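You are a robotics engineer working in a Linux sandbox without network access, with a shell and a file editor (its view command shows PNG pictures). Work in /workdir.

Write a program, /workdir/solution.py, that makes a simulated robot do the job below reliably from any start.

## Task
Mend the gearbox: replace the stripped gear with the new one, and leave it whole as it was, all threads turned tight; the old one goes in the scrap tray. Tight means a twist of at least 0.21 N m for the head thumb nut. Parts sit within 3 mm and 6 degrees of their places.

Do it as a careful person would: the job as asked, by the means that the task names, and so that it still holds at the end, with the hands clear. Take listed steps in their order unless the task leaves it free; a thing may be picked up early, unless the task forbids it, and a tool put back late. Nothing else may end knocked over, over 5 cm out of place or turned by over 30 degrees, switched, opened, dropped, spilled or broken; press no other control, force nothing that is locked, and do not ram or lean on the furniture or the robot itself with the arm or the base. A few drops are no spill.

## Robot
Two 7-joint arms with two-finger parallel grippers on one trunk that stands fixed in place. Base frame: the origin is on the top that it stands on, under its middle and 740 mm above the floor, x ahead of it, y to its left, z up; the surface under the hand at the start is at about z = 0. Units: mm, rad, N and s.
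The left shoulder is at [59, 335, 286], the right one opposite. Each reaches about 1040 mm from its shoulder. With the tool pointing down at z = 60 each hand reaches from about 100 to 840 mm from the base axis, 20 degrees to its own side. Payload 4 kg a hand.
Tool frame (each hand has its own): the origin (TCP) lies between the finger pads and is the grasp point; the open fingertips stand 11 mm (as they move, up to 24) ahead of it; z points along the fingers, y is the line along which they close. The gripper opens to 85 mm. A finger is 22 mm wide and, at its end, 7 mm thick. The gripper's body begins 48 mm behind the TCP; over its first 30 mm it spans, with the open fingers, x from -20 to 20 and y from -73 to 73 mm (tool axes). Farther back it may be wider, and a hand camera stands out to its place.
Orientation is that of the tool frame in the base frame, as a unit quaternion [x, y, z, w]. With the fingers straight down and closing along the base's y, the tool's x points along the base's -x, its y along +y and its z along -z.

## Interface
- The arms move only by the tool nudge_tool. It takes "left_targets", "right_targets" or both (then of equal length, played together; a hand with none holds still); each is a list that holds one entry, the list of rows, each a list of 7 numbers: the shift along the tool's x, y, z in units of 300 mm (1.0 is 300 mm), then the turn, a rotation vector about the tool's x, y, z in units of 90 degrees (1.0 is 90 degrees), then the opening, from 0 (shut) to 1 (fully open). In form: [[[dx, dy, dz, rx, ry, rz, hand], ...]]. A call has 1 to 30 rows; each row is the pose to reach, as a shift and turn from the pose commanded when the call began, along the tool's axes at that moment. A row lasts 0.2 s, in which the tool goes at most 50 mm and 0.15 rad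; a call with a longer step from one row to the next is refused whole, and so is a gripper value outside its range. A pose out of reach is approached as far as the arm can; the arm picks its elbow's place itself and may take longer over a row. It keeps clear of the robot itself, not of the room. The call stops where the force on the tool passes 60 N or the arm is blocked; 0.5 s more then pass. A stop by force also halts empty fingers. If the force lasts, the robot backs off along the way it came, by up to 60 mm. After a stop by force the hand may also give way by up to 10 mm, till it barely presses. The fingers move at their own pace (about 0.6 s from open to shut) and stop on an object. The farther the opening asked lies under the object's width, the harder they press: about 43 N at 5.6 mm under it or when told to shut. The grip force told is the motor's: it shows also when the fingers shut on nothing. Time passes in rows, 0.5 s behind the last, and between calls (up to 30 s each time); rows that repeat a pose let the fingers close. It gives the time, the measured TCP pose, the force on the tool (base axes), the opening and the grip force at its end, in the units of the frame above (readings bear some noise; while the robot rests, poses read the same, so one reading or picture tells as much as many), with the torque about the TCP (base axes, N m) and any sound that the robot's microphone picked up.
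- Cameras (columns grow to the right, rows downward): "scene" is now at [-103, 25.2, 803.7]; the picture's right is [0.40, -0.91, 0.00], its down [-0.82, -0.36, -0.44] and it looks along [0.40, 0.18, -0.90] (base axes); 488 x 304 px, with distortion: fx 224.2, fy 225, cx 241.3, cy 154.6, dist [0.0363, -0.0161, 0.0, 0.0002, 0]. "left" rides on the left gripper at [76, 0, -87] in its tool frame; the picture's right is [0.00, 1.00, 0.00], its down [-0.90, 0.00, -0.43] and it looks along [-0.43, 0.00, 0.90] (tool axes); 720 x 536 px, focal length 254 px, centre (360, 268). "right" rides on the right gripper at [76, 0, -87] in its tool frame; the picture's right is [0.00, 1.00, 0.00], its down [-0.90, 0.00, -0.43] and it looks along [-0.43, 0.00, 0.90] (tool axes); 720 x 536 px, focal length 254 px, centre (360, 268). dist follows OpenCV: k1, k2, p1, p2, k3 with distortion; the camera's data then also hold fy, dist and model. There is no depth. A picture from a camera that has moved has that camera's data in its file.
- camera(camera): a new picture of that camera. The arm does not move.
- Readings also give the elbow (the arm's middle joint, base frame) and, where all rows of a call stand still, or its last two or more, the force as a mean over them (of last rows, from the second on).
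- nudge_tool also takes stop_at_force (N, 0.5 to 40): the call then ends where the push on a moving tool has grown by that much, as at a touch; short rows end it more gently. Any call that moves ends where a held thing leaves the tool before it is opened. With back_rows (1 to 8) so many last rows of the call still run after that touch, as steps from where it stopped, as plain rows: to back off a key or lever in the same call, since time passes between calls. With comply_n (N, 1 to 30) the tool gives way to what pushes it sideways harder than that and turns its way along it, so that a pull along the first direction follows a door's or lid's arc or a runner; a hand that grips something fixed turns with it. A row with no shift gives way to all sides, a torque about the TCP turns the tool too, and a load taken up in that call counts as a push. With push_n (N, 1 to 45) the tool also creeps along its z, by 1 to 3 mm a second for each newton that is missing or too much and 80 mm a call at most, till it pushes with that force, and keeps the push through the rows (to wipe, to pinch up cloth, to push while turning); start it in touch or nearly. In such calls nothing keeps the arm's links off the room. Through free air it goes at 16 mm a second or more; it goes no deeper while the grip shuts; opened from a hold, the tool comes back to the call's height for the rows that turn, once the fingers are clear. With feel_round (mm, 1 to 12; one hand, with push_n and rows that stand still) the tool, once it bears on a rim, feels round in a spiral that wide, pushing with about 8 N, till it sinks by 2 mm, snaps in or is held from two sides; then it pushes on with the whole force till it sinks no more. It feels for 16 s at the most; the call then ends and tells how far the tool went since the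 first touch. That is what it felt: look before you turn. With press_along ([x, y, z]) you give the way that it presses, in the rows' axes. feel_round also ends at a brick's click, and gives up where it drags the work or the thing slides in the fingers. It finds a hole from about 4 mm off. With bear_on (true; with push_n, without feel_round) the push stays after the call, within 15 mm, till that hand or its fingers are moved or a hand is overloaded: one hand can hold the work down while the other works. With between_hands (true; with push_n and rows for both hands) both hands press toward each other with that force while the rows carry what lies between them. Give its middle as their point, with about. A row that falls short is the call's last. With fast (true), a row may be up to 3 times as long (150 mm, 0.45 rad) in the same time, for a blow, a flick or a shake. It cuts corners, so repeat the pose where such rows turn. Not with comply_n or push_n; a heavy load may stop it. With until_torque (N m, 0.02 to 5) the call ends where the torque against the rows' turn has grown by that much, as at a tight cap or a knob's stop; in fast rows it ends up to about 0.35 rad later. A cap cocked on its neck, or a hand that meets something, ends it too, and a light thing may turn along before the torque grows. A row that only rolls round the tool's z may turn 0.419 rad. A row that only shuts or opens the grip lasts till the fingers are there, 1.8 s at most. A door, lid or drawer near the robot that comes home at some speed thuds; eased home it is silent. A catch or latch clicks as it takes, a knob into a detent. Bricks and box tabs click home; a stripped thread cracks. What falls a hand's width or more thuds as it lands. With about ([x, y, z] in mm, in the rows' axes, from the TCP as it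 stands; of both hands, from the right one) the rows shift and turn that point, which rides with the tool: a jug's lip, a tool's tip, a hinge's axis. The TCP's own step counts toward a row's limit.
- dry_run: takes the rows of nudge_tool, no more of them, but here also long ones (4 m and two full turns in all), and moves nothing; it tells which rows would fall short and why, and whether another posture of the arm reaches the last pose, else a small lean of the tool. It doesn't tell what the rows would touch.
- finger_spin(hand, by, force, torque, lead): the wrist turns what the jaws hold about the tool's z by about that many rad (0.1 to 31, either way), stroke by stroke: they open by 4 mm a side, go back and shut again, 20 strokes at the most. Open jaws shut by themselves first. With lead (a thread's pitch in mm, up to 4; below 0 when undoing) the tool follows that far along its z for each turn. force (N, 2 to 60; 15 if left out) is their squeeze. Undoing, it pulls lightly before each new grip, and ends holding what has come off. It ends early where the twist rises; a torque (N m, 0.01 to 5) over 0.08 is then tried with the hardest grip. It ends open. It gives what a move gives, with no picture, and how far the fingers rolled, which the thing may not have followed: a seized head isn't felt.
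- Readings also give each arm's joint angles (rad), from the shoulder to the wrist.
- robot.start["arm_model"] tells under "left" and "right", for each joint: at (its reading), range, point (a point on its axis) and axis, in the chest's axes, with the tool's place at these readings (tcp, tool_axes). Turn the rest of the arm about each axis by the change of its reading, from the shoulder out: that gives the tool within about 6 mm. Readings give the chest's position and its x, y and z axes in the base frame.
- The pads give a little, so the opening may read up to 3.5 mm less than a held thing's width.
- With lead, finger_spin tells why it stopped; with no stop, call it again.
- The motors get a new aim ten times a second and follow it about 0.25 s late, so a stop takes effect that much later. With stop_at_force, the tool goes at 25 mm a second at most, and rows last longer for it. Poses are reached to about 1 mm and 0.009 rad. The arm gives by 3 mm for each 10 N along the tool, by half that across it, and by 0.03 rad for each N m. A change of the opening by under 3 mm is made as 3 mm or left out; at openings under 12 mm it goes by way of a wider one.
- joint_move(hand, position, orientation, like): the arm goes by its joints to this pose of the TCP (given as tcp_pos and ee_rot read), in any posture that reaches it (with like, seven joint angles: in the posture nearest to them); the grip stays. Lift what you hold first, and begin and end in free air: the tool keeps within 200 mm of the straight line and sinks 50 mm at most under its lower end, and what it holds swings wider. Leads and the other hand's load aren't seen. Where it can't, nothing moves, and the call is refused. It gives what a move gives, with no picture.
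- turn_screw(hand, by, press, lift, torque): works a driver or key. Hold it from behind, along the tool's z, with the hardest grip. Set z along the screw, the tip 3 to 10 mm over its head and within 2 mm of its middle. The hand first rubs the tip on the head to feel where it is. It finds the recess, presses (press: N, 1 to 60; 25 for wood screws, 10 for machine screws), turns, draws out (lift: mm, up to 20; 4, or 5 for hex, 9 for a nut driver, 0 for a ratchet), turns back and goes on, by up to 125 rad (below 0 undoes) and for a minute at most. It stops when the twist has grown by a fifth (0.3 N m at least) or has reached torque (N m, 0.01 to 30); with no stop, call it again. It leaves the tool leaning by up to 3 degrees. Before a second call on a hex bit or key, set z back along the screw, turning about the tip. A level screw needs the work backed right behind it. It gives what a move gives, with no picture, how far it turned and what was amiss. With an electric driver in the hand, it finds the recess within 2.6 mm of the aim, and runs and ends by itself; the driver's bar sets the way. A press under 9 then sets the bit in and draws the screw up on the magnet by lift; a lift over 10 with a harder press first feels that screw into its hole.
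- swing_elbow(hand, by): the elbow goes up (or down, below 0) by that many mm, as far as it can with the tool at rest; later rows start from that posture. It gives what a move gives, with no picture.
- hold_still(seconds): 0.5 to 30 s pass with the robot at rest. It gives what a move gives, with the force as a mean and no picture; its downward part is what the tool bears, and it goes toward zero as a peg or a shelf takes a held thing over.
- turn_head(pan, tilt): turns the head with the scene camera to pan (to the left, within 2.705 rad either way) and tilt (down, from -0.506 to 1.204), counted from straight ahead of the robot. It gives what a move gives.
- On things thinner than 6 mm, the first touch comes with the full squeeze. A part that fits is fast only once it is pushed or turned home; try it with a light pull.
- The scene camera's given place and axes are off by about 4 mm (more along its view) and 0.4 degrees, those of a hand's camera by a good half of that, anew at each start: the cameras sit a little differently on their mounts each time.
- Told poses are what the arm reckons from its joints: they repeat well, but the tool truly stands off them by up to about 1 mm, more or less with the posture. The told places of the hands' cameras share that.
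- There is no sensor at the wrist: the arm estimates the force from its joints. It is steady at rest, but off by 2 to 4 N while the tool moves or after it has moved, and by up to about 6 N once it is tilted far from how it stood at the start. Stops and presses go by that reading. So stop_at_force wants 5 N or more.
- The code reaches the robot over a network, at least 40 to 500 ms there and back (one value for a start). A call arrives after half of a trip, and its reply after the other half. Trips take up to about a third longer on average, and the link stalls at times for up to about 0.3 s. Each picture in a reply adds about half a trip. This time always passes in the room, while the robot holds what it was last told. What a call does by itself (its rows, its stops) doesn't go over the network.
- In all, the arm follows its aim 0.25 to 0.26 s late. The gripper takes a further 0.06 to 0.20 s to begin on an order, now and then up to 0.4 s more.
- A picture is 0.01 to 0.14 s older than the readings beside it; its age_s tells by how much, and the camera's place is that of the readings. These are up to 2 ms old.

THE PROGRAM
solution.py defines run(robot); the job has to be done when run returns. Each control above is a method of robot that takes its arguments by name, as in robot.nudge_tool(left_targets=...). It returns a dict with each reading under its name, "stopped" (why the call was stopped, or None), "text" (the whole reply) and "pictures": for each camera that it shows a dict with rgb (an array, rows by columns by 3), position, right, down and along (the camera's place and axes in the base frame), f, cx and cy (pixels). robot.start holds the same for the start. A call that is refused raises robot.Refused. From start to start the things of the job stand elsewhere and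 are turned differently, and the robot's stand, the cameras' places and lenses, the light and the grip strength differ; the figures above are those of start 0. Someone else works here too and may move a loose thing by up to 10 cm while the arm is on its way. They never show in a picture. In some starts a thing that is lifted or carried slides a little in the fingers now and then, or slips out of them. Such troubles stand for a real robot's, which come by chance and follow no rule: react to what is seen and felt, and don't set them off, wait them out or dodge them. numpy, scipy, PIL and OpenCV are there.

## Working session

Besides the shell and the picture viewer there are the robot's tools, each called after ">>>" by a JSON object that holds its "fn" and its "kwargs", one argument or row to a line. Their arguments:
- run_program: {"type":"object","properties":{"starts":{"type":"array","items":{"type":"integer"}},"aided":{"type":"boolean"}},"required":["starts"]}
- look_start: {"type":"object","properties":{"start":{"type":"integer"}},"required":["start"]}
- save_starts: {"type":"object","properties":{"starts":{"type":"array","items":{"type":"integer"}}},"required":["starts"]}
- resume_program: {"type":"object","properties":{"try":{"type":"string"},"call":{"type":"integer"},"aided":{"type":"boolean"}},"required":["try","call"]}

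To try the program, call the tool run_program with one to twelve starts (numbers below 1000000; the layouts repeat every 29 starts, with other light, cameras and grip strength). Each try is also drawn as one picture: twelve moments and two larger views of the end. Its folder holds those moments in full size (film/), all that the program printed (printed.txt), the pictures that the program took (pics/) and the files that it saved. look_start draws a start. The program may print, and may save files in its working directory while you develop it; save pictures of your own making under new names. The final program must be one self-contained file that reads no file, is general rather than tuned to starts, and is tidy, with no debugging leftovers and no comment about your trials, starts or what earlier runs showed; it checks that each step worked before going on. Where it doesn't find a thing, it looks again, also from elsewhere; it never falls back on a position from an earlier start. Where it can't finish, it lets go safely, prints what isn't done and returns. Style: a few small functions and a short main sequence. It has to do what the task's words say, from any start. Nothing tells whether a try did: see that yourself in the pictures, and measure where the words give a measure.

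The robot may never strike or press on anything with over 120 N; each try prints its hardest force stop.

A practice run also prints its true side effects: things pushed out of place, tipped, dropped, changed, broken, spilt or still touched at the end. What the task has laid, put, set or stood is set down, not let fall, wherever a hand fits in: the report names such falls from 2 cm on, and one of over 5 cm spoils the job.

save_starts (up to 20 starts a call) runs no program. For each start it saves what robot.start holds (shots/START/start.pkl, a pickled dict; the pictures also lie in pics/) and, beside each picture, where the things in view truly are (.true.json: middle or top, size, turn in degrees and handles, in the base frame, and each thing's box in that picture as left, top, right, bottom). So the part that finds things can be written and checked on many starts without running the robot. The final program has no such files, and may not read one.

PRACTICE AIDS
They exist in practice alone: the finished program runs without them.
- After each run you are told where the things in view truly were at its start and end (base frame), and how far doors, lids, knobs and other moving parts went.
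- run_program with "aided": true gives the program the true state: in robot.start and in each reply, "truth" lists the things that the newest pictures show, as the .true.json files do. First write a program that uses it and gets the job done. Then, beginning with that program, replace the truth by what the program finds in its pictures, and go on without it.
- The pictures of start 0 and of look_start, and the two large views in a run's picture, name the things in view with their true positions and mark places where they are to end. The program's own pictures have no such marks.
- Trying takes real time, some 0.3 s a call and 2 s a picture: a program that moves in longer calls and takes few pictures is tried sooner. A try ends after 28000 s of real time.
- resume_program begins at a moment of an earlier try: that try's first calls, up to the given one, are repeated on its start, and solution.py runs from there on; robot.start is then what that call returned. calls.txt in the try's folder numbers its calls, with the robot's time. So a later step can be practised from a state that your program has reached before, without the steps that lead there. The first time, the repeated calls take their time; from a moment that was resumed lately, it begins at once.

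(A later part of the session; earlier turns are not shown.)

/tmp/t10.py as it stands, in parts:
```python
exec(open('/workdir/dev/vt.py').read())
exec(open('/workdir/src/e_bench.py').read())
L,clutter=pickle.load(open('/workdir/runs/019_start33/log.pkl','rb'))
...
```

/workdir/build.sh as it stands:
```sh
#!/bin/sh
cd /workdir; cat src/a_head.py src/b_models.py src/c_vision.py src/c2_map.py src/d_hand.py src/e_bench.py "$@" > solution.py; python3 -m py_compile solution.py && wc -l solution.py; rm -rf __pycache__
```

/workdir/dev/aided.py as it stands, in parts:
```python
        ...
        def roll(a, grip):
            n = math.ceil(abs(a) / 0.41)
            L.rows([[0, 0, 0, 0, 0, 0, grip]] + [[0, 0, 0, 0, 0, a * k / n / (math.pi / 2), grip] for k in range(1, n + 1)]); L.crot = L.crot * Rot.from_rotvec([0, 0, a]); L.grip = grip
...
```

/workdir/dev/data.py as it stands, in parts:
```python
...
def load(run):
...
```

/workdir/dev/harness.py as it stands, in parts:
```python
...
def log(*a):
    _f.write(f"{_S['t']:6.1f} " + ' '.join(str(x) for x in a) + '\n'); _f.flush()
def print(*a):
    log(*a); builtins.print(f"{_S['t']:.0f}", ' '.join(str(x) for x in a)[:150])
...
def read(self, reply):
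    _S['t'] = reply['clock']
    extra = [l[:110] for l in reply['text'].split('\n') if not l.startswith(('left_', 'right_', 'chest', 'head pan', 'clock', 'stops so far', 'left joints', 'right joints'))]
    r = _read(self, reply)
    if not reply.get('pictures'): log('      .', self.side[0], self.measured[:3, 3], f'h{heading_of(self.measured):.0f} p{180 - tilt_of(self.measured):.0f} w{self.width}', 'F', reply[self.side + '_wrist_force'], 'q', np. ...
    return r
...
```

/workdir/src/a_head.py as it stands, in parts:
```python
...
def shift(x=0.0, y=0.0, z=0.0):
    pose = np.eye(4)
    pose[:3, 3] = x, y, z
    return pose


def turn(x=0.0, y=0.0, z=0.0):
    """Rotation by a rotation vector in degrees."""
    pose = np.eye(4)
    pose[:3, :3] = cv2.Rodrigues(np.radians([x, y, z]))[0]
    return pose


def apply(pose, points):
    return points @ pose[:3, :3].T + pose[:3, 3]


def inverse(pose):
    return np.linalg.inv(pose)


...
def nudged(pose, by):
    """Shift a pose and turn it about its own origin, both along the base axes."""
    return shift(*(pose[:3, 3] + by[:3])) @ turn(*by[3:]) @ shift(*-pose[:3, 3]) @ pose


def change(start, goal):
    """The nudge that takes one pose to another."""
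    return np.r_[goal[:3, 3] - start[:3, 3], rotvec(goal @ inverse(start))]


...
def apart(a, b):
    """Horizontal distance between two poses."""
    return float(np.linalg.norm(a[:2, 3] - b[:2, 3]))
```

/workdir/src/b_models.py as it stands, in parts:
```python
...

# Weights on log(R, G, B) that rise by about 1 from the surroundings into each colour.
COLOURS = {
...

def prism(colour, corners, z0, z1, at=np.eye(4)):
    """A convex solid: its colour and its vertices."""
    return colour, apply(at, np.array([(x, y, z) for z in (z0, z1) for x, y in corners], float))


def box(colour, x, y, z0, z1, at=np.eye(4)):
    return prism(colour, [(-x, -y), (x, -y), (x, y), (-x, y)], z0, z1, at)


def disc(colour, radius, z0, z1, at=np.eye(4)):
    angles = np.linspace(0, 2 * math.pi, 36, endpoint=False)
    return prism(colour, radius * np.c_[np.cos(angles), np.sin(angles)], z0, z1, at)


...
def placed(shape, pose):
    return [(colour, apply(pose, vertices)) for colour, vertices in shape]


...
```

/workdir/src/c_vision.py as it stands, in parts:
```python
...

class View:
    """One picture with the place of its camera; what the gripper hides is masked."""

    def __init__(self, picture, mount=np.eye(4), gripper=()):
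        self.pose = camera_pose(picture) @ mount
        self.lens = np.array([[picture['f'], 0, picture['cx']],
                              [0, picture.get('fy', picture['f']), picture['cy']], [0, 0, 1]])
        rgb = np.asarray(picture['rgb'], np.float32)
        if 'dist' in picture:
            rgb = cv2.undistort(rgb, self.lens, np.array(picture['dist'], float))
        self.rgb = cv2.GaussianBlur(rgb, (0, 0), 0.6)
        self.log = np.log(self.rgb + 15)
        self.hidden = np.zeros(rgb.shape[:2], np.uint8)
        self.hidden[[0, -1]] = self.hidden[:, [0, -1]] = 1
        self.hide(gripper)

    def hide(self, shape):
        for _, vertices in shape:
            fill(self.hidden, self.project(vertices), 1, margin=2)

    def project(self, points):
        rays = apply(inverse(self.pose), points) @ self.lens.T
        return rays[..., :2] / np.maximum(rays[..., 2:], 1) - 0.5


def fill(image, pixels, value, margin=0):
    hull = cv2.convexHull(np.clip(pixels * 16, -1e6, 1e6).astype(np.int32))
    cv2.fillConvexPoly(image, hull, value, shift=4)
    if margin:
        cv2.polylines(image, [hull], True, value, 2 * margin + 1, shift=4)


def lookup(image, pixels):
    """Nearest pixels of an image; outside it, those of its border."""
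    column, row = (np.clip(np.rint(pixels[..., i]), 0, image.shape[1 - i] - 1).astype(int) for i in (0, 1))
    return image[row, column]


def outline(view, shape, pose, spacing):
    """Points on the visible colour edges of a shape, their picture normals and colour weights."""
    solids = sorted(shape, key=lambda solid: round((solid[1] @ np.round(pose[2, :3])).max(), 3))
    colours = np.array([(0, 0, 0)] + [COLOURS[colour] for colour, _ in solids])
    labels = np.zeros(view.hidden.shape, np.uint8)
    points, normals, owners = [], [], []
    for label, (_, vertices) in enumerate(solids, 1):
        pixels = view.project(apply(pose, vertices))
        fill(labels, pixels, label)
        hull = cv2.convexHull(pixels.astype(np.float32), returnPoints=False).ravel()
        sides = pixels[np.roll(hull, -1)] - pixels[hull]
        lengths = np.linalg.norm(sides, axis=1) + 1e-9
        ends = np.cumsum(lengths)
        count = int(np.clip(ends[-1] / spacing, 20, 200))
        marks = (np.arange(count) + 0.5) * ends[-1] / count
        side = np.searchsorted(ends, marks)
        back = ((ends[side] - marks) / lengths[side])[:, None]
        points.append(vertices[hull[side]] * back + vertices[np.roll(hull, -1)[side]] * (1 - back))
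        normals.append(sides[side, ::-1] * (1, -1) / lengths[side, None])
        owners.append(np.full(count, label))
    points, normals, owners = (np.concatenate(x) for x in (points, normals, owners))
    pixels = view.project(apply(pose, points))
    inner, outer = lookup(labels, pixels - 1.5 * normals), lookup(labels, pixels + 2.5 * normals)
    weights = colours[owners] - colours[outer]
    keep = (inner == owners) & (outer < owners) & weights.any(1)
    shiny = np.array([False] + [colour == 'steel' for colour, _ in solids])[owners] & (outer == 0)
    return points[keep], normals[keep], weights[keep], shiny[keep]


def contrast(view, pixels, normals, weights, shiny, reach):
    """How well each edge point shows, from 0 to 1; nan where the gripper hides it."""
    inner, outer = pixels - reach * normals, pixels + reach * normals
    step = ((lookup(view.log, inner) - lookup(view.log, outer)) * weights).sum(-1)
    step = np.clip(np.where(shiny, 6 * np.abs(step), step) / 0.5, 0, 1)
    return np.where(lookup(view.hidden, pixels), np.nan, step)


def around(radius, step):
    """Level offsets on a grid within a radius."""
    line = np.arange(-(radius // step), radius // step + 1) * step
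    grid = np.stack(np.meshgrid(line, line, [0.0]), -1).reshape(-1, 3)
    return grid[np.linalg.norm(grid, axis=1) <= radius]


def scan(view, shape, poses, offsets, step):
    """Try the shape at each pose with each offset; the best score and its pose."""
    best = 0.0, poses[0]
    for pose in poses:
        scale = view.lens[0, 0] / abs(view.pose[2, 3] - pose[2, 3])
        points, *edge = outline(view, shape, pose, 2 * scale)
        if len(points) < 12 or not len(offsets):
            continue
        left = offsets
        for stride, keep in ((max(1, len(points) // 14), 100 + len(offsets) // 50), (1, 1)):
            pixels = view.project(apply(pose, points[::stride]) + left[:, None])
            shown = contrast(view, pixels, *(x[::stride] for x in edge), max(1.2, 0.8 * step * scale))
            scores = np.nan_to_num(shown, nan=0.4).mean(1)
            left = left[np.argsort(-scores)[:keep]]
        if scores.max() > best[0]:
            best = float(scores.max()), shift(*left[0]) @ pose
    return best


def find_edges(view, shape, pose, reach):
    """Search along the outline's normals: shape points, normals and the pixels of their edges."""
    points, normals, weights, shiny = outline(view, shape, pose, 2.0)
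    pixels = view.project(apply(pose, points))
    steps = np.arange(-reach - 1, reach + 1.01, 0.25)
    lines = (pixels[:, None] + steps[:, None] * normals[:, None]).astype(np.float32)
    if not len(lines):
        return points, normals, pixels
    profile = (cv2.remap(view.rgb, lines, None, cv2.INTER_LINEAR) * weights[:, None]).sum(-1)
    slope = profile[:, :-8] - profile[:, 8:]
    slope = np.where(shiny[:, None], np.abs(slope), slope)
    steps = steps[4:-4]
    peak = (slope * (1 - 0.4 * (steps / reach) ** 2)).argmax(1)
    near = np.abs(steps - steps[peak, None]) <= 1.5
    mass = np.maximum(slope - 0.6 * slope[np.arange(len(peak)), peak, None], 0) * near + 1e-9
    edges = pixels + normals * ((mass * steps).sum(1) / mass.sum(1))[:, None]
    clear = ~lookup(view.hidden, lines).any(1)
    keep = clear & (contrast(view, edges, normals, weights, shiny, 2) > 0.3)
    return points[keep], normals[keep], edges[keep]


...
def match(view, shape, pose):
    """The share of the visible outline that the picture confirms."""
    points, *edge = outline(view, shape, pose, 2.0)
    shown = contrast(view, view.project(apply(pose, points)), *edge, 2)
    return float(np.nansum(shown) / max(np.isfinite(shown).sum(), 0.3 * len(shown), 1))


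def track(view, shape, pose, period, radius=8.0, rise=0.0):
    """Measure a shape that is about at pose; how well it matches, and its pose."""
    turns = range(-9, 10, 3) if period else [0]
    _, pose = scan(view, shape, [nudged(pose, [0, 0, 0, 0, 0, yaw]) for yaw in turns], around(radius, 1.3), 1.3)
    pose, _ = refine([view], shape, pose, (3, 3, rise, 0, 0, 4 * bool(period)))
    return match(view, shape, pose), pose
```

View /workdir/runs/021_start44/film.png

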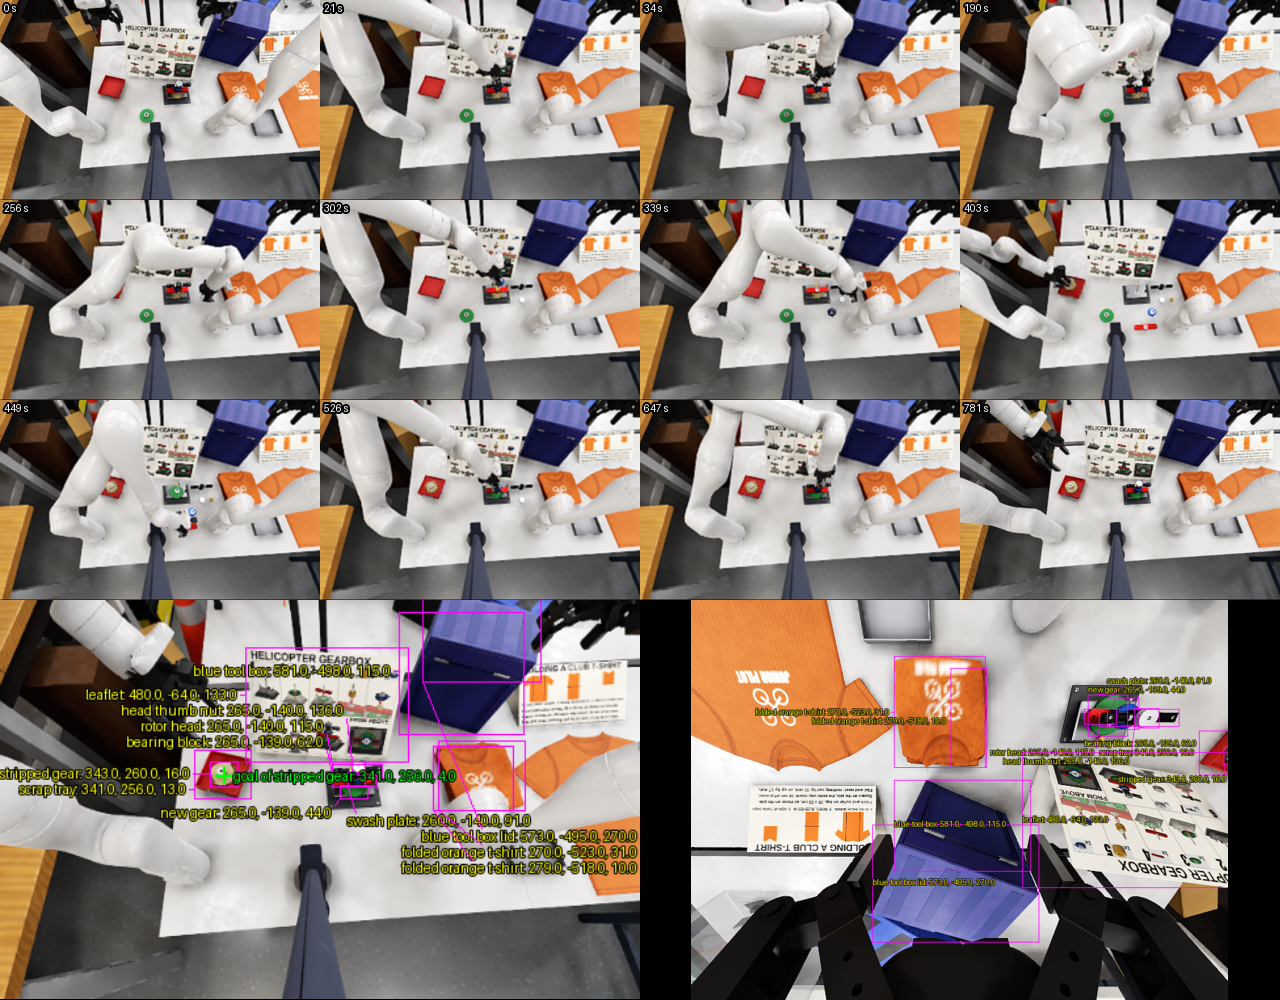

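```bash
cd /workdir && for s in 39 29; do echo == $s; grep "  \. l" runs/021_start$s/verbose.txt | awk '$1<520' | sed -E 's/ F \[[^]]*\]//; s/\[.stopped.*//; s/\[.left hand.*/SHORT/; s/ +/ /g' | awk 'NR%4==0' | cut -c1-95 | head -34; done
```

```text
== 39
 19.7 . l [ 288.3 -150.4 330.7] h90 p28 w85.1 q [ 0.7 0.3 -0.4 1.6 -0.2 0.9 0.6] 
 35.9 . l [315.1 -88.1 195.2] h-145 p0 w85.1 q [ 1.2 0.5 0.3 1.5 -0.2 1.1 -1.5] 
 46.0 . l [315.1 -90. 155.5] h90 p0 w47.2 q [ 0.9 0.6 -0.2 1.6 0.1 1. 0.4] 
 262.9 . l [315.6 -89.4 167.6] h154 p0 w32.0 q [ 1.2 0.6 0.3 1.6 -0.2 1. -0.4] 
 275.2 . l [ 265.1 -239.6 26.8] h90 p0 w32.0 q [ 1.2 1. 0. 1.2 -0. 0.9 0.4] 
 283.9 . l [314.7 -83.7 162.4] h90 p30 w48.0 q [ 0.4 0.4 -0.5 2. -0.5 0.3 1.2] 
 291.9 . l [315.3 -83.1 183.3] h90 p30 w30.1 q [ 0.5 0.4 -0.4 2. -0.5 0.4 1.1] 
 304.6 . l [ 205.1 -198.2 32.9] h90 p30 w46.1 q [ 0.9 0.8 -0.4 2. -0.4 -0.1 0.9] 
 314.6 . l [314.4 -83.1 132.4] h90 p30 w43.2 q [ 0.5 0.5 -0.4 2.1 -0.6 0.2 1.3] 
 323.1 . l [314.5 -83.1 187. ] h90 p30 w28.0 q [ 0.5 0.4 -0.4 2. -0.5 0.4 1.2] 
 334.2 . l [ 336.6 -269.6 37.6] h90 p30 w43.5 q [ 0.9 0.9 -0.2 1.6 -0.5 0.3 1.1] 
 343.8 . l [315.3 -83. 115.6] h90 p30 w37.6 q [ 0.5 0.6 -0.5 2.1 -0.7 0.2 1.4] 
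 352.8 . l [315.2 -82.8 177.5] h90 p30 w22.1 q [ 0.6 0.4 -0.3 2. -0.6 0.4 1.3] 
 364.8 . l [ 133.8 -209.4 27.5] h90 p30 w38.1 q [ 1.1 0.8 -0.5 2. -0.8 -0.3 1.1] 
 375.0 . l [314.3 -83.1 99.8] h90 p30 w46.1 q [ 0.8 0.5 -0. 2.1 -1.3 0.4 2. ] 
 384.3 . l [315.3 -83.1 169.4] h90 p30 w30.1 q [ 0.9 0.4 0.2 2.1 -1. 0.5 1.6] 
 396.1 . l [ 133.1 -101.4 27.2] h90 p30 w30.1 q [ 1.6 0.7 0.4 2.4 -2.5 0.6 2.6] 
 407.0 . l [314.2 -83.5 117.1] h90 p30 w43.2 q [ 0. 0.9 -1.2 2.1 -1.8 -0.5 2.7] 
 412.8 . l [315. -83.7 67.5] h90 p30 w28.0 q [ 0.1 0.9 -1. 2.1 -1.5 -0.4 2.4] 
 431.8 . l [ 36.9 -185.7 74.9] h90 p30 w28.0 q [ 0.9 1. -1.1 2.1 -1.3 -0.8 1.5] 
 439.4 . l [ 37.3 -185.2 63.9] h90 p30 w60.0 q [ 0.9 1. -1.1 2.1 -1.2 -0.8 1.5] 
 456.9 . l [243.4 130.9 64.2] h73 p28 w44.0 q [-0.3 0.7 -0.7 2.5 -0.9 0.1 2.4] SHORT
 464.3 . l [290.3 200. 329.4] h70 p28 w44.0 q [ 0. -0. 0.1 1.9 -0.5 1.4 2.1] 
 475.9 . l [290.2 200.5 330. ] h70 p28 w60.0 q [-0. -0. 0. 1.9 -0.5 1.4 2.1] 
 486.7 . l [243.1 129.1 299.9] h74 p28 w60.0 q [-0.2 -0.1 -0.4 2.1 -0.6 1.2 1.9] 
 497.2 . l [243.2 130.5 64.1] h74 p28 w60.0 q [-0.3 0.7 -0.7 2.5 -0.9 0.1 2.4] 
 509.8 . l [243.6 130.1 64.9] h74 p28 w44.0 q [-0.3 0.7 -0.7 2.5 -0.8 0.1 2.4] SHORT
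== 29
 17.9 . l [ 289.1 -149.8 329.1] h90 p28 w85.1 q [ 0.7 0.3 -0.4 1.6 -0.2 0.9 0.6] 
 33.9 . l [312.8 -89.3 195. ] h-145 p0 w85.1 q [ 1.3 0.5 0.4 1.5 -0.2 1.1 -1.5] 
 44.1 . l [314.8 -90.1 155.4] h90 p0 w47.3 q [ 0.9 0.6 -0.2 1.6 0.1 1. 0.4] 
 254.7 . l [315.6 -88.9 169.9] h155 p1 w31.9 q [ 1.3 0.6 0.4 1.6 -0.2 1. -0.4] 
 267.2 . l [ 266.1 -240.9 28.4] h91 p0 w31.9 q [ 1.3 1. 0.1 1.2 -0.1 1. 0.4] 
 276.1 . l [315.2 -83.4 161.2] h90 p30 w47.5 q [ 0.5 0.4 -0.4 2. -0.5 0.3 1.2] 
 284.2 . l [315.3 -83.6 182.7] h90 p30 w29.9 q [ 0.5 0.4 -0.4 2. -0.5 0.4 1.1] 
 296.0 . l [ 206.3 -198.3 50.7] h90 p30 w16.1 q [ 1. 0.7 -0.3 2. -0.5 -0.1 0.9] 
 311.5 . l [ 207.1 -207. 220.7] h90 p30 w16.1 q [ 1.1 0.4 -0.1 1.8 -0.3 0.5 0.6] 
 323.6 . l [ 207.4 -217.1 32.7] h87 p30 w46.0 q [ 0.9 0.8 -0.4 1.9 -0.3 -0.1 0.8] 
 332.1 . l [ 206.5 -198.4 32.7] h91 p30 w46.0 q [ 1. 0.8 -0.4 2. -0.3 -0.1 0.7] 
 342.1 . l [314.9 -83.5 132.8] h91 p30 w42.9 q [ 0.4 0.5 -0.5 2.1 -0.5 0.2 1.2] 
 350.6 . l [314.9 -83.5 187. ] h91 p30 w27.9 q [ 0.4 0.4 -0.5 2. -0.4 0.4 1.1] 
 361.4 . l [ 338.4 -269.6 37.1] h91 p30 w43.6 q [ 0.9 0.9 -0.2 1.6 -0.4 0.2 0.9] 
 371.2 . l [314.9 -83.2 115.8] h91 p30 w37.6 q [ 0.4 0.6 -0.5 2.1 -0.6 0.2 1.3] 
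 380.2 . l [314.8 -83.6 178. ] h90 p30 w22.0 q [ 0.5 0.4 -0.4 2. -0.5 0.4 1.2] 
 393.5 . l [ 266.6 -306.3 26.8] h91 p30 w38.1 q [ 1.1 0.9 -0.2 1.6 -0.4 0.2 0.8] 
 403.6 . l [315.7 -83.2 100.3] h90 p30 w46.0 q [ 0.4 0.6 -0.5 2.1 -0.5 0.1 1.2] 
 413.0 . l [315.7 -83.7 170. ] h90 p30 w29.9 q [ 0.5 0.4 -0.4 2. -0.5 0.4 1.2] 
 424.2 . l [ 134.5 -161.9 31.1] h90 p30 w29.9 q [ 1. 0.8 -0.5 2.2 -0.6 -0.4 0.9] 
 434.4 . l [315. -82.8 116. ] h91 p30 w43.1 q [ 0.6 0.5 -0.2 2.1 -1.1 0.3 1.8] 
 440.4 . l [314.9 -83.8 67.9] h90 p30 w27.9 q [ 0.4 0.7 -0.6 2.1 -1.1 0. 1.9] 
 454.7 . l [287. 131.1 76.6] h90 p30 w27.9 q [-0.3 0.6 -0.7 2.5 -1.8 0.1 3.1] SHORT
 476.0 . l [293.2 129.8 37.3] h91 p30 w27.9 q [ 0.6 0.7 0.5 2.5 -1.6 0.8 3.1] 
 483.6 . l [290.2 199.8 329.8] h70 p28 w44.0 q [ 0.1 -0. 0.2 2. -0.5 1.4 2. ] 
 495.0 . l [292.1 130.4 38.2] h92 p30 w44.0 q [ 0.5 0.7 0.4 2.5 -1.7 0.7 3.1] 
 505.0 . l [263.4 292.9 42.3] h76 p30 w43.6 q [-0.5 0.6 -0.1 2.4 -0.7 0.5 3. ] 
 517.5 . l [219.6 178.7 64.3] h64 p30 w59.6 q [-0.8 1.3 -1.5 2.5 1.2 0.8 0.4] 
```

```bash
cd /workdir && cat /tmp/t10.py | head -30; cat > dev/logs.py <<'E'
import pickle,glob,numpy as np,cv2,sys,os
def load_src():
    S={}
    src=''.join(open('/workdir/src/'+f).read() for f in sorted(os.listdir('/workdir/src')) if f.endswith('.py'))
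    exec(compile(src,'src','exec'),S); return S
def entries(pat):
    for f in sorted(glob.glob(f'/workdir/runs/{pat}/log.pkl')):
        L,cl=pickle.load(open(f,'rb'))
        for i,e in enumerate(L):
            e['run']=f.split('/')[-2]; e['i']=i; e['clutter']=cl; yield e
def rgb(e): return cv2.imdecode(e['pic']['rgb'],1)
def view(S,e):
    p=dict(e['pic']); p['rgb']=rgb(e)
    return S['View'](p,e['mount'],S['placed'](S['jaws'](e['width']),e['tool']))
def truth(e,name):
    for t in e['truth']:
        if t['name'].endswith(name) and 'centre' in t: return t
def montage(tiles,n,path):
    h,w=tiles[0].shape[:2]; tiles=tiles+[np.zeros_like(tiles[0])]*(-len(tiles)%n)
    cv2.imwrite(path,np.vstack([np.hstack(tiles[i:i+n]) for i in range(0,len(tiles),n)])[...,::-1])
def crop(im,c,r,size,text=''):
    t=cv2.resize(cv2.getRectSubPix(im,(int(2*r),int(2*r)),(float(c[0]),float(c[1]))),(size,size),interpolation=cv2.INTER_CUBIC)
    cv2.putText(t,text,(2,10),0,0.35,(255,0,255),1); return t
E
cat > /tmp/c1.py <<'E'
import sys; sys.path.insert(0,'/workdir/dev')
from logs import *
S=load_src(); tiles=[]; import random
random.seed(1)
for name in ('thumb nut','shaft collar'):
    T=[]
    for e in entries('021_*'):
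        t=truth(e,name)
        if not t: continue
        v=view(S,e); c=np.array(t['centre']); d=np.linalg.norm(c-v.pose[:3,3]); p=v.project(c[None])[0]
        if d<260 and 40<p[0]<680 and 40<p[1]<480 and not v.hidden[int(p[1]),int(p[0])]:
            T.append((d,crop(rgb(e),p,max(12,32*254/d),150,f"{e['run'][-2:]}#{e['i']} d{d:.0f} z{c[2]:.0f}")))
    print(len(T)); T=sorted(random.sample(T,24),key=lambda x:x[0]); tiles+=[t for _,t in T]
montage(tiles,8,'/workdir/m.png')
E
python3 /tmp/c1.py
```

```text
exec(open('/workdir/dev/vt.py').read())
exec(open('/workdir/src/e_bench.py').read())
L,clutter=pickle.load(open('/workdir/runs/019_start33/log.pkl','rb'))
class H0: held=None
def bench_at(e):
    b=Bench.__new__(Bench); b.hand=H0(); b.old, b.new = make_gear('stripped gear', 'tan'), make_gear('new gear', 'green'); b.stack=make_stack(); b.built=[b.old,*b.stack]
    b.gearbox, b.tray = Thing('gearbox', PLATE, 360), Thing('scrap tray', TRAY, 90); b.clutter=clutter
    for t in (b.gearbox,b.tray,b.new,*b.built): t.pose,t.lost=e['state'][t.name]
    return b
def vw(e):
    p=dict(e['pic']); p['rgb']=cv2.imdecode(p['rgb'],1); return View(p,e['mount'],placed(jaws(e['width']),e['tool']))
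if __name__=='__main__':
  sheet([vw(L[i]).rgb.astype(np.uint8) for i in (8,16,19,20,22,23)],3,'/workdir/m.png')
  for i in (19,20,21,22,23):
    b=bench_at(L[i]); b.old.lost=True; v=vw(L[i])
    s,p=b.spot(v,b.old,b.old.pose,115); print(i,round(s,2),p[:3,3])
199
71
```

View /workdir/m.png

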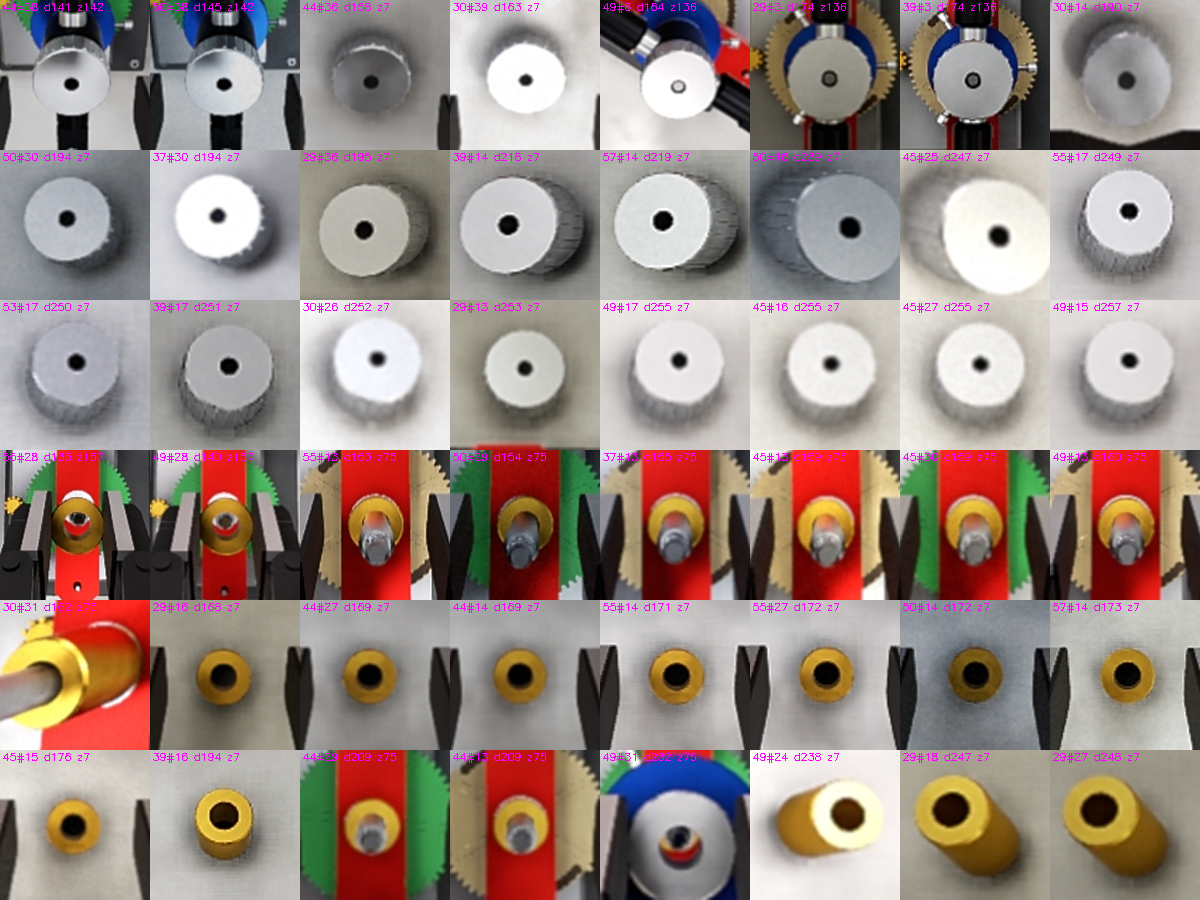

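```bash
cd /workdir && cat >> dev/logs.py <<'E'
HT = {'new gear': 23, 'stripped gear': 23, 'bearing block': 12, 'swash plate': 18, 'rotor head': 30, 'shaft collar': 14, 'thumb nut': 13, 'scrap tray': 26}
def things(S):
    return {t.name:t for t in [S['make_gear']('stripped gear','tan'),S['make_gear']('new gear','green'),*S['make_stack'](),S['Thing']('scrap tray',S['TRAY'],90)]}
def true_pose(S,e,name):
    t=truth(e,name)
    if t is None or t['tilt']>3: return None
    return S['shift'](*t['centre'])@S['turn'](z=t['yaw'])@S['shift'](0,5*(name=='swash plate'),-HT[name]/2)
E
cat > /tmp/c2.py <<'E'
import sys; sys.path.insert(0,'/workdir/dev')
from logs import *
S=load_src(); TH=things(S); np.set_printoptions(precision=2,suppress=True,linewidth=200)
D={}
for n,e in enumerate(entries('021_*')):
    if e['i']<7 and e['i']!=1: continue
    v=view(S,e); b=v.log.mean(2); ch=v.log-b[...,None]
    pale=(b>np.median(b))&(np.ptp(ch,axis=2)<0.35)&(v.hidden==0); white=np.median(v.log[pale],0)
    f=v.log-white; f=np.dstack([f-f.mean(2,keepdims=True),f.mean(2)])
    for name,th in TH.items():
        P=true_pose(S,e,name)
        if P is None or (P[2,3]>8 and e['held']!=name and not (e['by']=='see' and S['apart'](e['tool'],P)<15 and abs(e['tool'][2,3]-P[2,3]-80)<50)): continue
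        if np.linalg.norm(P[:3,3]-v.pose[:3,3])>330: continue
        lab=np.zeros(v.hidden.shape,np.uint8); sol=sorted(th.shape,key=lambda s:round(s[1][:,2].max(),3))
        for i,(c,vs) in enumerate(sol,1): S['fill'](lab,v.project(S['apply'](P,vs)),i)
        for i,(c,vs) in enumerate(sol,1):
            m=(cv2.erode((lab==i).astype(np.uint8),np.ones((3,3)))>0)&(v.hidden==0)
            if m.sum()>8: D.setdefault((c,name[:9] if c in('hole','steel') else '', P[2,3]>8),[]).append(np.median(f[m],0))
for k in sorted(D):
    a=np.array(D[k]); print(k,len(a),*np.percentile(a,[3,50,97],axis=0))
E
python3 /tmp/c2.py
```

```text
('black', '', np.False_) 1023 [-0.07 -0.04 -0.01 -2.54] [-0.02 -0.02  0.04 -1.98] [ 0.01  0.    0.1  -1.04]
('black', '', np.True_) 246 [-0.07 -0.04  0.   -2.53] [-0.02 -0.01  0.03 -2.17] [0.01 0.   0.11 0.05]
('blue', '', np.False_) 127 [-0.91 -0.11  0.67 -1.56] [-0.79  0.    0.79 -1.05] [-0.64  0.06  0.92 -0.66]
('blue', '', np.True_) 71 [-0.92 -0.09  0.24 -1.81] [-0.47 -0.03  0.6  -1.47] [-0.14  0.    0.92 -0.95]
('brass', '', np.False_) 85 [ 0.27  0.15 -0.8  -0.81] [ 0.43  0.23 -0.67 -0.63] [ 0.53  0.26 -0.38 -0.32]
('brass', '', np.True_) 30 [ 0.38  0.18 -0.83 -1.2 ] [ 0.47  0.23 -0.7  -0.69] [ 0.57  0.27 -0.59 -0.42]
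('green', '', np.False_) 34 [-0.4   0.36 -0.16 -0.97] [-0.36  0.45 -0.12 -0.68] [-0.25  0.56 -0.07 -0.55]
('green', '', np.True_) 46 [-0.4  -0.48 -0.63 -1.34] [-0.34 -0.   -0.11 -1.16] [ 1.16  0.5   0.35 -0.65]
('hole', 'new gear', np.False_) 26 [-0.12 -0.   -0.08 -2.5 ] [-0.02  0.04 -0.01 -2.17] [ 0.03  0.11  0.05 -1.06]
('hole', 'new gear', np.True_) 46 [-0.09 -0.15 -0.41 -2.39] [-0.02 -0.01  0.01 -0.66] [ 0.43  0.09  0.07 -0.27]
('hole', 'shaft col', np.False_) 85 [ 0.06 -0.08 -0.7  -2.47] [ 0.49  0.02 -0.48 -2.03] [ 0.57  0.17 -0.05 -1.57]
('hole', 'shaft col', np.True_) 30 [ 0.03 -0.14 -0.48 -1.42] [ 0.18 -0.02 -0.12 -0.57] [ 0.56 -0.01 -0.   -0.42]
('hole', 'stripped ', np.False_) 22 [-0.   -0.09 -0.14 -2.59] [ 0.06 -0.04 -0.04 -2.46] [ 0.21  0.    0.02 -2.  ]
('hole', 'stripped ', np.True_) 65 [-0.03 -0.46 -0.56 -2.43] [ 0.05 -0.02 -0.05 -0.59] [ 1.03  0.01  0.05 -0.26]
('hole', 'swash pla', np.False_) 117 [-0.18 -0.06  0.02 -2.51] [-0.06 -0.03  0.09 -1.72] [-0.01 -0.01  0.23 -1.28]
('hole', 'swash pla', np.True_) 71 [-0.06 -0.13 -0.12 -1.7 ] [-0.02 -0.01  0.03 -0.75] [ 0.28 -0.    0.08 -0.38]
('hole', 'thumb nut', np.False_) 209 [-0.06 -0.03 -0.02 -2.18] [-0.02 -0.01  0.03 -1.55] [ 0.02  0.01  0.07 -0.56]
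('hole', 'thumb nut', np.True_) 30 [-0.07 -0.02 -0.01 -2.46] [-0.03 -0.01  0.03 -1.87] [ 0.01  0.01  0.09 -0.58]
('red', '', np.False_) 71 [ 0.74 -0.61 -0.69 -1.6 ] [ 1.09 -0.47 -0.58 -1.13] [ 1.31 -0.34 -0.39 -0.87]
('red', '', np.True_) 114 [-0.02 -0.54 -0.7  -1.93] [ 1.07 -0.49 -0.57 -1.41] [ 1.24 -0.01  0.04 -1.1 ]
('steel', 'bearing b', np.False_) 44 [-0.04 -0.02 -0.   -0.29] [-0.01 -0.01  0.01  0.03] [ 0.   -0.    0.05  0.27]
('steel', 'bearing b', np.True_) 114 [-0.04 -0.02 -0.56 -2.41] [-0.01 -0.01  0.02 -0.55] [ 0.43  0.13  0.05 -0.24]
('steel', 'new gear', np.False_) 32 [-0.41 -0.01 -0.13 -1.52] [-0.02  0.   -0.01 -0.7 ] [0.02 0.5  0.04 0.05]
('steel', 'new gear', np.True_) 46 [-0.05 -0.02 -0.61 -2.4 ] [-0.01 -0.01  0.02 -0.36] [ 0.46  0.14  0.05 -0.13]
('steel', 'rotor hea', np.False_) 99 [-0.04 -0.01 -0.01 -0.58] [-0.01 -0.    0.02 -0.27] [0.01 0.   0.04 0.08]
('steel', 'rotor hea', np.True_) 52 [-0.02 -0.01 -0.02 -0.68] [-0.01 -0.    0.01 -0.17] [ 0.01  0.    0.03 -0.03]
('steel', 'stripped ', np.False_) 22 [-0.03 -0.01 -0.02 -0.77] [-0.   -0.01  0.01 -0.48] [0.01 0.   0.04 0.  ]
('steel', 'stripped ', np.True_) 65 [-0.04 -0.02 -0.59 -2.41] [-0.01 -0.01  0.02 -0.38] [ 0.46  0.1   0.05 -0.14]
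('steel', 'swash pla', np.False_) 507 [-0.06 -0.04 -0.01 -1.1 ] [-0.01 -0.    0.02 -0.15] [0.01 0.   0.09 0.22]
('steel', 'swash pla', np.True_) 321 [-0.07 -0.03 -0.03 -2.43] [-0.01 -0.01  0.01 -0.27] [0.04 0.05 0.06 0.12]
('steel', 'thumb nut', np.False_) 225 [-0.03 -0.01 -0.02 -0.63] [-0.01 -0.    0.02  0.01] [0.01 0.01 0.05 0.22]
('steel', 'thumb nut', np.True_) 30 [-0.02 -0.01 -0.01 -0.72] [-0.01 -0.    0.01 -0.1 ] [0.01 0.   0.03 0.13]
('tan', '', np.False_) 22 [ 0.13  0.05 -0.3  -0.55] [ 0.17  0.06 -0.24 -0.42] [ 0.23  0.07 -0.19 -0.14]
('tan', '', np.True_) 65 [-0.09 -0.49 -0.62 -1.34] [ 0.15 -0.02 -0.2  -1.14] [ 1.09  0.07  0.25 -0.22]
```

```bash
cd /workdir && rm -rf old/src021 && cp -r src old/src021 && python3 - <<'E'
import re
def sub(path, old, new):
    s=open(path).read(); assert s.count(old)==1,(path,old,s.count(old)); open(path,'w').write(s.replace(old,new))
b='src/b_models.py'; c='src/c_vision.py'
s=open(b).read()
i=s.index('# Weights on log'); j=s.index('def prism')
s=s[:i]+'''# Each colour's log(R, G, B) less the table's, and weights on these that rise by about 1 into it.
COLOURS = {
    'hole': ((-9.0, -9.0, -9.0), (0.0, 0.0, 0.0)),
    'steel': ((-0.4, -0.4, -0.4), (0.2, 0.2, 0.2)),
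    'black': ((-1.7, -1.7, -1.7), (-0.4, -0.4, -0.4)),
    'red': ((-0.1, -1.4, -1.5), (0.8, -0.4, -0.4)),
    'green': ((-1.0, -0.3, -0.8), (-1.0, 1.6, -0.6)),
    'blue': ((-1.7, -1.1, -0.5), (-0.8, 0.0, 0.8)),
    'brass': ((-0.3, -0.5, -1.2), (0.0, 1.2, -1.2)),
    'tan': ((-0.25, -0.35, -0.65), (-0.4, 3.5, -3.1)),
}
TINTS, WEIGHTS = np.array(list(COLOURS.values())).transpose(1, 0, 2)
HOLE, STEEL = 0, 1


'''+s[j:]
open(b,'w').write(s)
sub(c,'''        self.lens = np.array([[picture['f'], 0, picture['cx']],
                              [0, picture.get('fy', picture['f']), picture['cy']], [0, 0, 1]])
        rgb = np.asarray(picture['rgb'], np.float32)
        if 'dist' in picture:
            rgb = cv2.undistort(rgb, self.lens, np.array(picture['dist'], float))
        self.rgb = cv2.GaussianBlur(rgb, (0, 0), 0.6)
        self.log = np.log(self.rgb + 15)
        self.hidden = np.zeros(rgb.shape[:2], np.uint8)
''','''        self.lens = np.array([[picture['f'], 0, picture['cx']],
                              [0, picture.get('fy', picture['f']), picture['cy']], [0, 0, 1]])
        self.rgb = cv2.GaussianBlur(np.asarray(picture['rgb'], np.float32), (0, 0), 0.6)
        self.log = np.log(self.rgb + 15)
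        self.colours = classify(self.log)
        self.hidden = np.zeros(self.colours.shape, np.uint8)
''')
sub(c,'''class View:''','''def classify(log):
    """The number of the colour that each pixel is nearest to; brightness counts for less than hue."""
    brightness = log.mean(2)
    table = np.median(log[(brightness >= np.median(brightness)) & (np.ptp(log, axis=2) < 0.5)], 0)
    metric = np.eye(3) - 0.75 / 3
    pixels, tints = (log - table) @ metric, TINTS @ metric
    return ((tints ** 2).sum(1) - 2 * pixels @ tints.T).argmin(2)


class View:''')
s=open(c).read()
i=s.index('def outline'); j=s.index('def around')
s=s[:i]+'''def outline(view, shape, pose, spacing):
    """Points on the visible edges of a shape, their picture normals, and the colours inside and outside."""
    facing = np.sign(apply(inverse(pose), view.pose[:3, 3])[2])
    solids = sorted(shape, key=lambda solid: round((facing * solid[1][:, 2]).max(), 3))
    colours = np.array([-1] + [list(COLOURS).index(colour) for colour, _ in solids])
    labels = np.zeros(view.hidden.shape, np.uint8)
    points, normals, owners = [], [], []
    for label, (_, vertices) in enumerate(solids, 1):
        pixels = view.project(apply(pose, vertices))
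        fill(labels, pixels, label)
        hull = cv2.convexHull(pixels.astype(np.float32), returnPoints=False).ravel()
        sides = pixels[np.roll(hull, -1)] - pixels[hull]
        lengths = np.linalg.norm(sides, axis=1) + 1e-9
        ends = np.cumsum(lengths)
        count = int(np.clip(ends[-1] / spacing, 20, 200))
        marks = (np.arange(count) + 0.5) * ends[-1] / count
        side = np.searchsorted(ends, marks)
        back = ((ends[side] - marks) / lengths[side])[:, None]
        points.append(vertices[hull[side]] * back + vertices[np.roll(hull, -1)[side]] * (1 - back))
        normals.append(sides[side, ::-1] * (1, -1) / lengths[side, None])
        owners.append(np.full(count, label))
    points, normals, owners = (np.concatenate(x) for x in (points, normals, owners))
    pixels = view.project(apply(pose, points))
    inner, outer = lookup(labels, pixels - 1.5 * normals), lookup(labels, pixels + 2.5 * normals)
    keep = (inner == owners) & (outer < owners) & (colours[owners] != colours[outer])
    return points[keep], normals[keep], colours[owners[keep]], colours[outer[keep]]


def rise(values, inside, outside):
    """What colour differences tell for an edge; steel may be lighter or darker than its background."""
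    step = (values * (WEIGHTS[inside] - WEIGHTS[np.maximum(outside, HOLE)])).sum(-1)
    return np.where((inside == STEEL) & (outside < 0), 6 * np.abs(step), step)


def contrast(view, pixels, normals, inside, outside, reach):
    """How well each edge point shows, from 0 to 1; nan where it is hidden."""
    inner, outer = pixels - reach * normals, pixels + reach * normals
    step = np.clip(rise(lookup(view.log, inner) - lookup(view.log, outer), inside, outside) / 0.5, 0, 1)
    right = (lookup(view.colours, inner) == inside) | (inside == HOLE)
    return np.where(lookup(view.hidden, pixels), np.nan, step * right)


def rating(shown, inside):
    """How well an outline shows, from 0 to 1: the edges of each of its colours have to."""
    seen, members = np.isfinite(shown), inside[:, None] == np.unique(inside)
    overall = np.nansum(shown, -1, keepdims=True) / np.maximum(seen.sum(-1, keepdims=True), 0.3 * len(inside) + 1)
    shares = (np.nan_to_num(shown) @ members + 3 * overall) / (seen @ members.astype(float) + 3)
    return np.sqrt(overall[..., 0] * shares.min(-1, initial=1))


'''+s[j:]
open(c,'w').write(s)
sub(c,'''            scores = np.nan_to_num(shown, nan=0.4).mean(1)
''','''            scores = rating(shown, edge[1][::stride])
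''')
sub(c,'''    points, normals, weights, shiny = outline(view, shape, pose, 2.0)
    pixels = view.project(apply(pose, points))
    steps''','''    points, normals, *colours = outline(view, shape, pose, 2.0)
    pixels = view.project(apply(pose, points))
    steps''')
sub(c,'''    profile = (cv2.remap(view.rgb, lines, None, cv2.INTER_LINEAR) * weights[:, None]).sum(-1)
    slope = profile[:, :-8] - profile[:, 8:]
    slope = np.where(shiny[:, None], np.abs(slope), slope)
''','''    profile = cv2.remap(view.rgb, lines, None, cv2.INTER_LINEAR)
    slope = rise(profile[:, :-8] - profile[:, 8:], *(colour[:, None] for colour in colours))
''')
sub(c,"contrast(view, edges, normals, weights, shiny, 2)","contrast(view, edges, normals, *colours, 2)")
sub(c,'''    shown = contrast(view, view.project(apply(pose, points)), *edge, 2)
    return float(np.nansum(shown) / max(np.isfinite(shown).sum(), 0.3 * len(shown), 1))
''','''    return float(rating(contrast(view, view.project(apply(pose, points)), *edge, 2), edge[1]))
''')
sub(c,"def track(view, shape, pose, period, radius=8.0, rise=0.0):","def track(view, shape, pose, period, radius=8.0, lift=0.0):")
sub(c,"(3, 3, rise, 0, 0,","(3, 3, lift, 0, 0,")
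E
python3 -c "
import pickle
L,_=pickle.load(open('/workdir/runs/021_start44/log.pkl','rb')); print([k for k in L[0]['pic']])"
cat > /tmp/c3.py <<'E'
import sys; sys.path.insert(0,'/workdir/dev')
from logs import *
from multiprocessing import Pool
S=load_src(); TH=things(S); np.set_printoptions(precision=2,suppress=True,linewidth=200); globals().update({k:S[k] for k in 'shift turn apply inverse placed track apart change wrap nudged disc'.split()})
def job(e):
    out=[]; rng=np.random.default_rng(e['i'])
    for name,th in TH.items():
        P=true_pose(S,e,name)
        if P is None: continue
        v=view(S,e); d=np.linalg.norm(P[:3,3]-v.pose[:3,3]); p=v.project(P[None,:3,3])[0]; box=e['state']['gearbox'][0]
        if not(60<p[0]<660 and 60<p[1]<400): continue
        if e['held']==name: cat='held'
        elif P[2,3]<8:
            cat='near' if apart(e['tool'],P)<15 and d<200 else 'mid' if d<300 else 'far' if d<480 else None
            if v.hidden[int(p[1]),int(p[0])] or e['held']: continue
        elif e['by']=='see' and apart(e['tool'],P)<15 and not e['held'] and not any((q:=true_pose(S,e,o)) is not None and q[2,3]>P[2,3] for o in TH): cat='mast'
        else: continue
        if not cat or box is None: continue
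        for o in TH:
            q=true_pose(S,e,o)
            if o not in(name,'scrap tray') and q is not None and q[2,3]<8 and name!='scrap tray': v.hide(placed(TH[o].shape,q))
        if cat=='mast' and P[2,3]+HT[name]<142: v.hide(placed([disc('steel',5,P[2,3]+HT[name],142)],box))
        if cat=='mast': s,Q=track(v,th.shape,shift(*box[:2,3],P[2,3])@turn(z=S['yaw_of'](P)),th.period,0,4)
        else: s,Q=track(v,th.shape,nudged(P,np.r_[rng.normal(0,1.5,2),0,0,0,rng.normal(0,2)]),th.period,8,float(cat=='held'))
        er=change(P,Q); out.append((name,cat,s,np.hypot(*er[:2]),er[2],abs(er[5])*bool(th.period),e['run'][-2:]+'#'+str(e['i'])))
    return out
R=sum(Pool(8).map(job,list(entries(sys.argv[1]))),[])
for k in sorted({r[:2] for r in R}):
    rs=[r for r in R if r[:2]==k]; a=np.array([r[2:6] for r in rs]); print(f'{k[0][:10]:10} {k[1]:4} {len(a):3} s',np.percentile(a[:,0],[0,10,50]),'xy',np.percentile(a[:,1],[50,100]),'z',np.percentile(a[:,2],[0,100]),'yaw %.1f'%a[:,3].max(),min(rs,key=lambda r:r[2])[-1])
E
nproc; time OMP_NUM_THREADS=1 OPENBLAS_NUM_THREADS=1 python3 /tmp/c3.py '021_*'
```

```text
['position', 'right', 'down', 'along', 'f', 'cx', 'cy', 'age_s', 'rgb']
2
bearing bl far    1 s [0.75 0.75 0.75] xy [1.95 1.95] z [0. 0.] yaw 0.1 30#21
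bearing bl held   8 s [0.98 0.99 1.  ] xy [0.72 1.49] z [-1.21  1.4 ] yaw 0.9 29#28
bearing bl mast  20 s [1. 1. 1.] xy [0.74 1.4 ] z [-1.15  1.29] yaw 0.8 30#15
bearing bl mid   21 s [0.96 0.98 1.  ] xy [1.42 3.22] z [0. 0.] yaw 0.8 44#17
bearing bl near  20 s [0.96 1.   1.  ] xy [0.61 2.32] z [0. 0.] yaw 1.0 45#25
new gear   far   37 s [0.38 0.61 0.71] xy [2.4  6.97] z [0. 0.] yaw 0.0 57#7
new gear   held   8 s [0.66 0.69 0.73] xy [0.77 1.5 ] z [-0.81  0.34] yaw 0.0 50#22
new gear   mast   8 s [0.89 0.92 0.93] xy [0.76 1.18] z [-1.12  1.31] yaw 0.0 45#24
new gear   mid    8 s [0.55 0.56 0.61] xy [0.94 1.91] z [0. 0.] yaw 0.0 43#13
new gear   near   8 s [0.91 0.94 0.98] xy [0.69 1.25] z [0. 0.] yaw 0.0 44#21
rotor head far    9 s [0.74 0.81 0.93] xy [1.13 1.56] z [0. 0.] yaw 0.5 37#29
rotor head held   7 s [0.86 0.87 0.91] xy [0.81 1.14] z [-1.74 -0.07] yaw 0.5 37#34
rotor head mast  19 s [0.79 0.83 0.91] xy [0.67 1.29] z [-2.5  1. ] yaw 0.6 37#9
rotor head mid  101 s [0.59 0.72 0.84] xy [1.13 2.76] z [0. 0.] yaw 0.8 37#12
rotor head near  20 s [0.86 0.86 0.94] xy [0.58 1.88] z [0. 0.] yaw 0.7 29#12
scrap tray far    3 s [0.51 0.53 0.61] xy [5.37 5.57] z [0. 0.] yaw 0.7 45#6
scrap tray mid    1 s [0.84 0.84 0.84] xy [2.02 2.02] z [0. 0.] yaw 0.4 45#22
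scrap tray near  16 s [0.68 0.73 0.97] xy [0.7  1.26] z [0. 0.] yaw 0.6 44#19
shaft coll far   10 s [0.26 0.38 0.58] xy [2.08 3.02] z [0. 0.] yaw 0.0 57#17
shaft coll held   8 s [0.93 0.95 0.97] xy [0.54 1.03] z [-0.51  0.3 ] yaw 0.0 30#28
shaft coll mast  23 s [0.64 0.68 0.97] xy [0.63 1.71] z [0.05 4.94] yaw 0.0 45#32
shaft coll mid   48 s [0.14 0.25 0.58] xy [1.88 4.62] z [0. 0.] yaw 0.0 50#24
shaft coll near  21 s [0.97 0.99 1.  ] xy [0.71 2.21] z [0. 0.] yaw 0.0 49#27
stripped g held   8 s [0.49 0.53 0.59] xy [0.68 1.34] z [-1.5   1.38] yaw 0.0 29#21
stripped g mast  12 s [0.48 0.48 0.59] xy [0.56 1.62] z [-2.91  1.34] yaw 0.0 37#17
stripped g mid    1 s [0.36 0.36 0.36] xy [1.79 1.79] z [0. 0.] yaw 0.0 45#22
stripped g near  21 s [0.62 0.65 0.77] xy [0.72 1.53] z [0. 0.] yaw 0.0 53#18
swash plat far   10 s [0.71 0.71 0.83] xy [1.59 2.74] z [0. 0.] yaw 1.5 57#16
swash plat held   7 s [0.82 0.83 0.85] xy [0.83 1.33] z [-0.6   0.44] yaw 0.5 29#34
swash plat mast  21 s [0.96 0.97 0.99] xy [0.86 1.45] z [-0.95  1.51] yaw 0.8 37#11
swash plat mid   73 s [0.67 0.73 0.78] xy [1.44 2.95] z [0. 0.] yaw 3.1 57#14
swash plat near  19 s [0.92 0.93 0.97] xy [0.47 2.28] z [0. 0.] yaw 1.5 57#12
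thumb nut  far   26 s [0.81 0.89 0.96] xy [0.86 2.48] z [0. 0.] yaw 0.0 53#9
thumb nut  held   6 s [0.82 0.84 0.87] xy [0.8  1.59] z [-0.18  0.76] yaw 0.0 30#40
thumb nut  mast  24 s [0.68 0.72 0.86] xy [0.77 1.68] z [-1.09  1.67] yaw 0.0 30#41
thumb nut  mid  134 s [0.37 0.75 0.91] xy [0.83 4.23] z [0. 0.] yaw 0.0 37#27
thumb nut  near  18 s [0.6  0.67 0.84] xy [1.18 1.85] z [0. 0.] yaw 0.0 45#8
real	1m47.416s
user	3m18.652s
sys	0m11.934s
```

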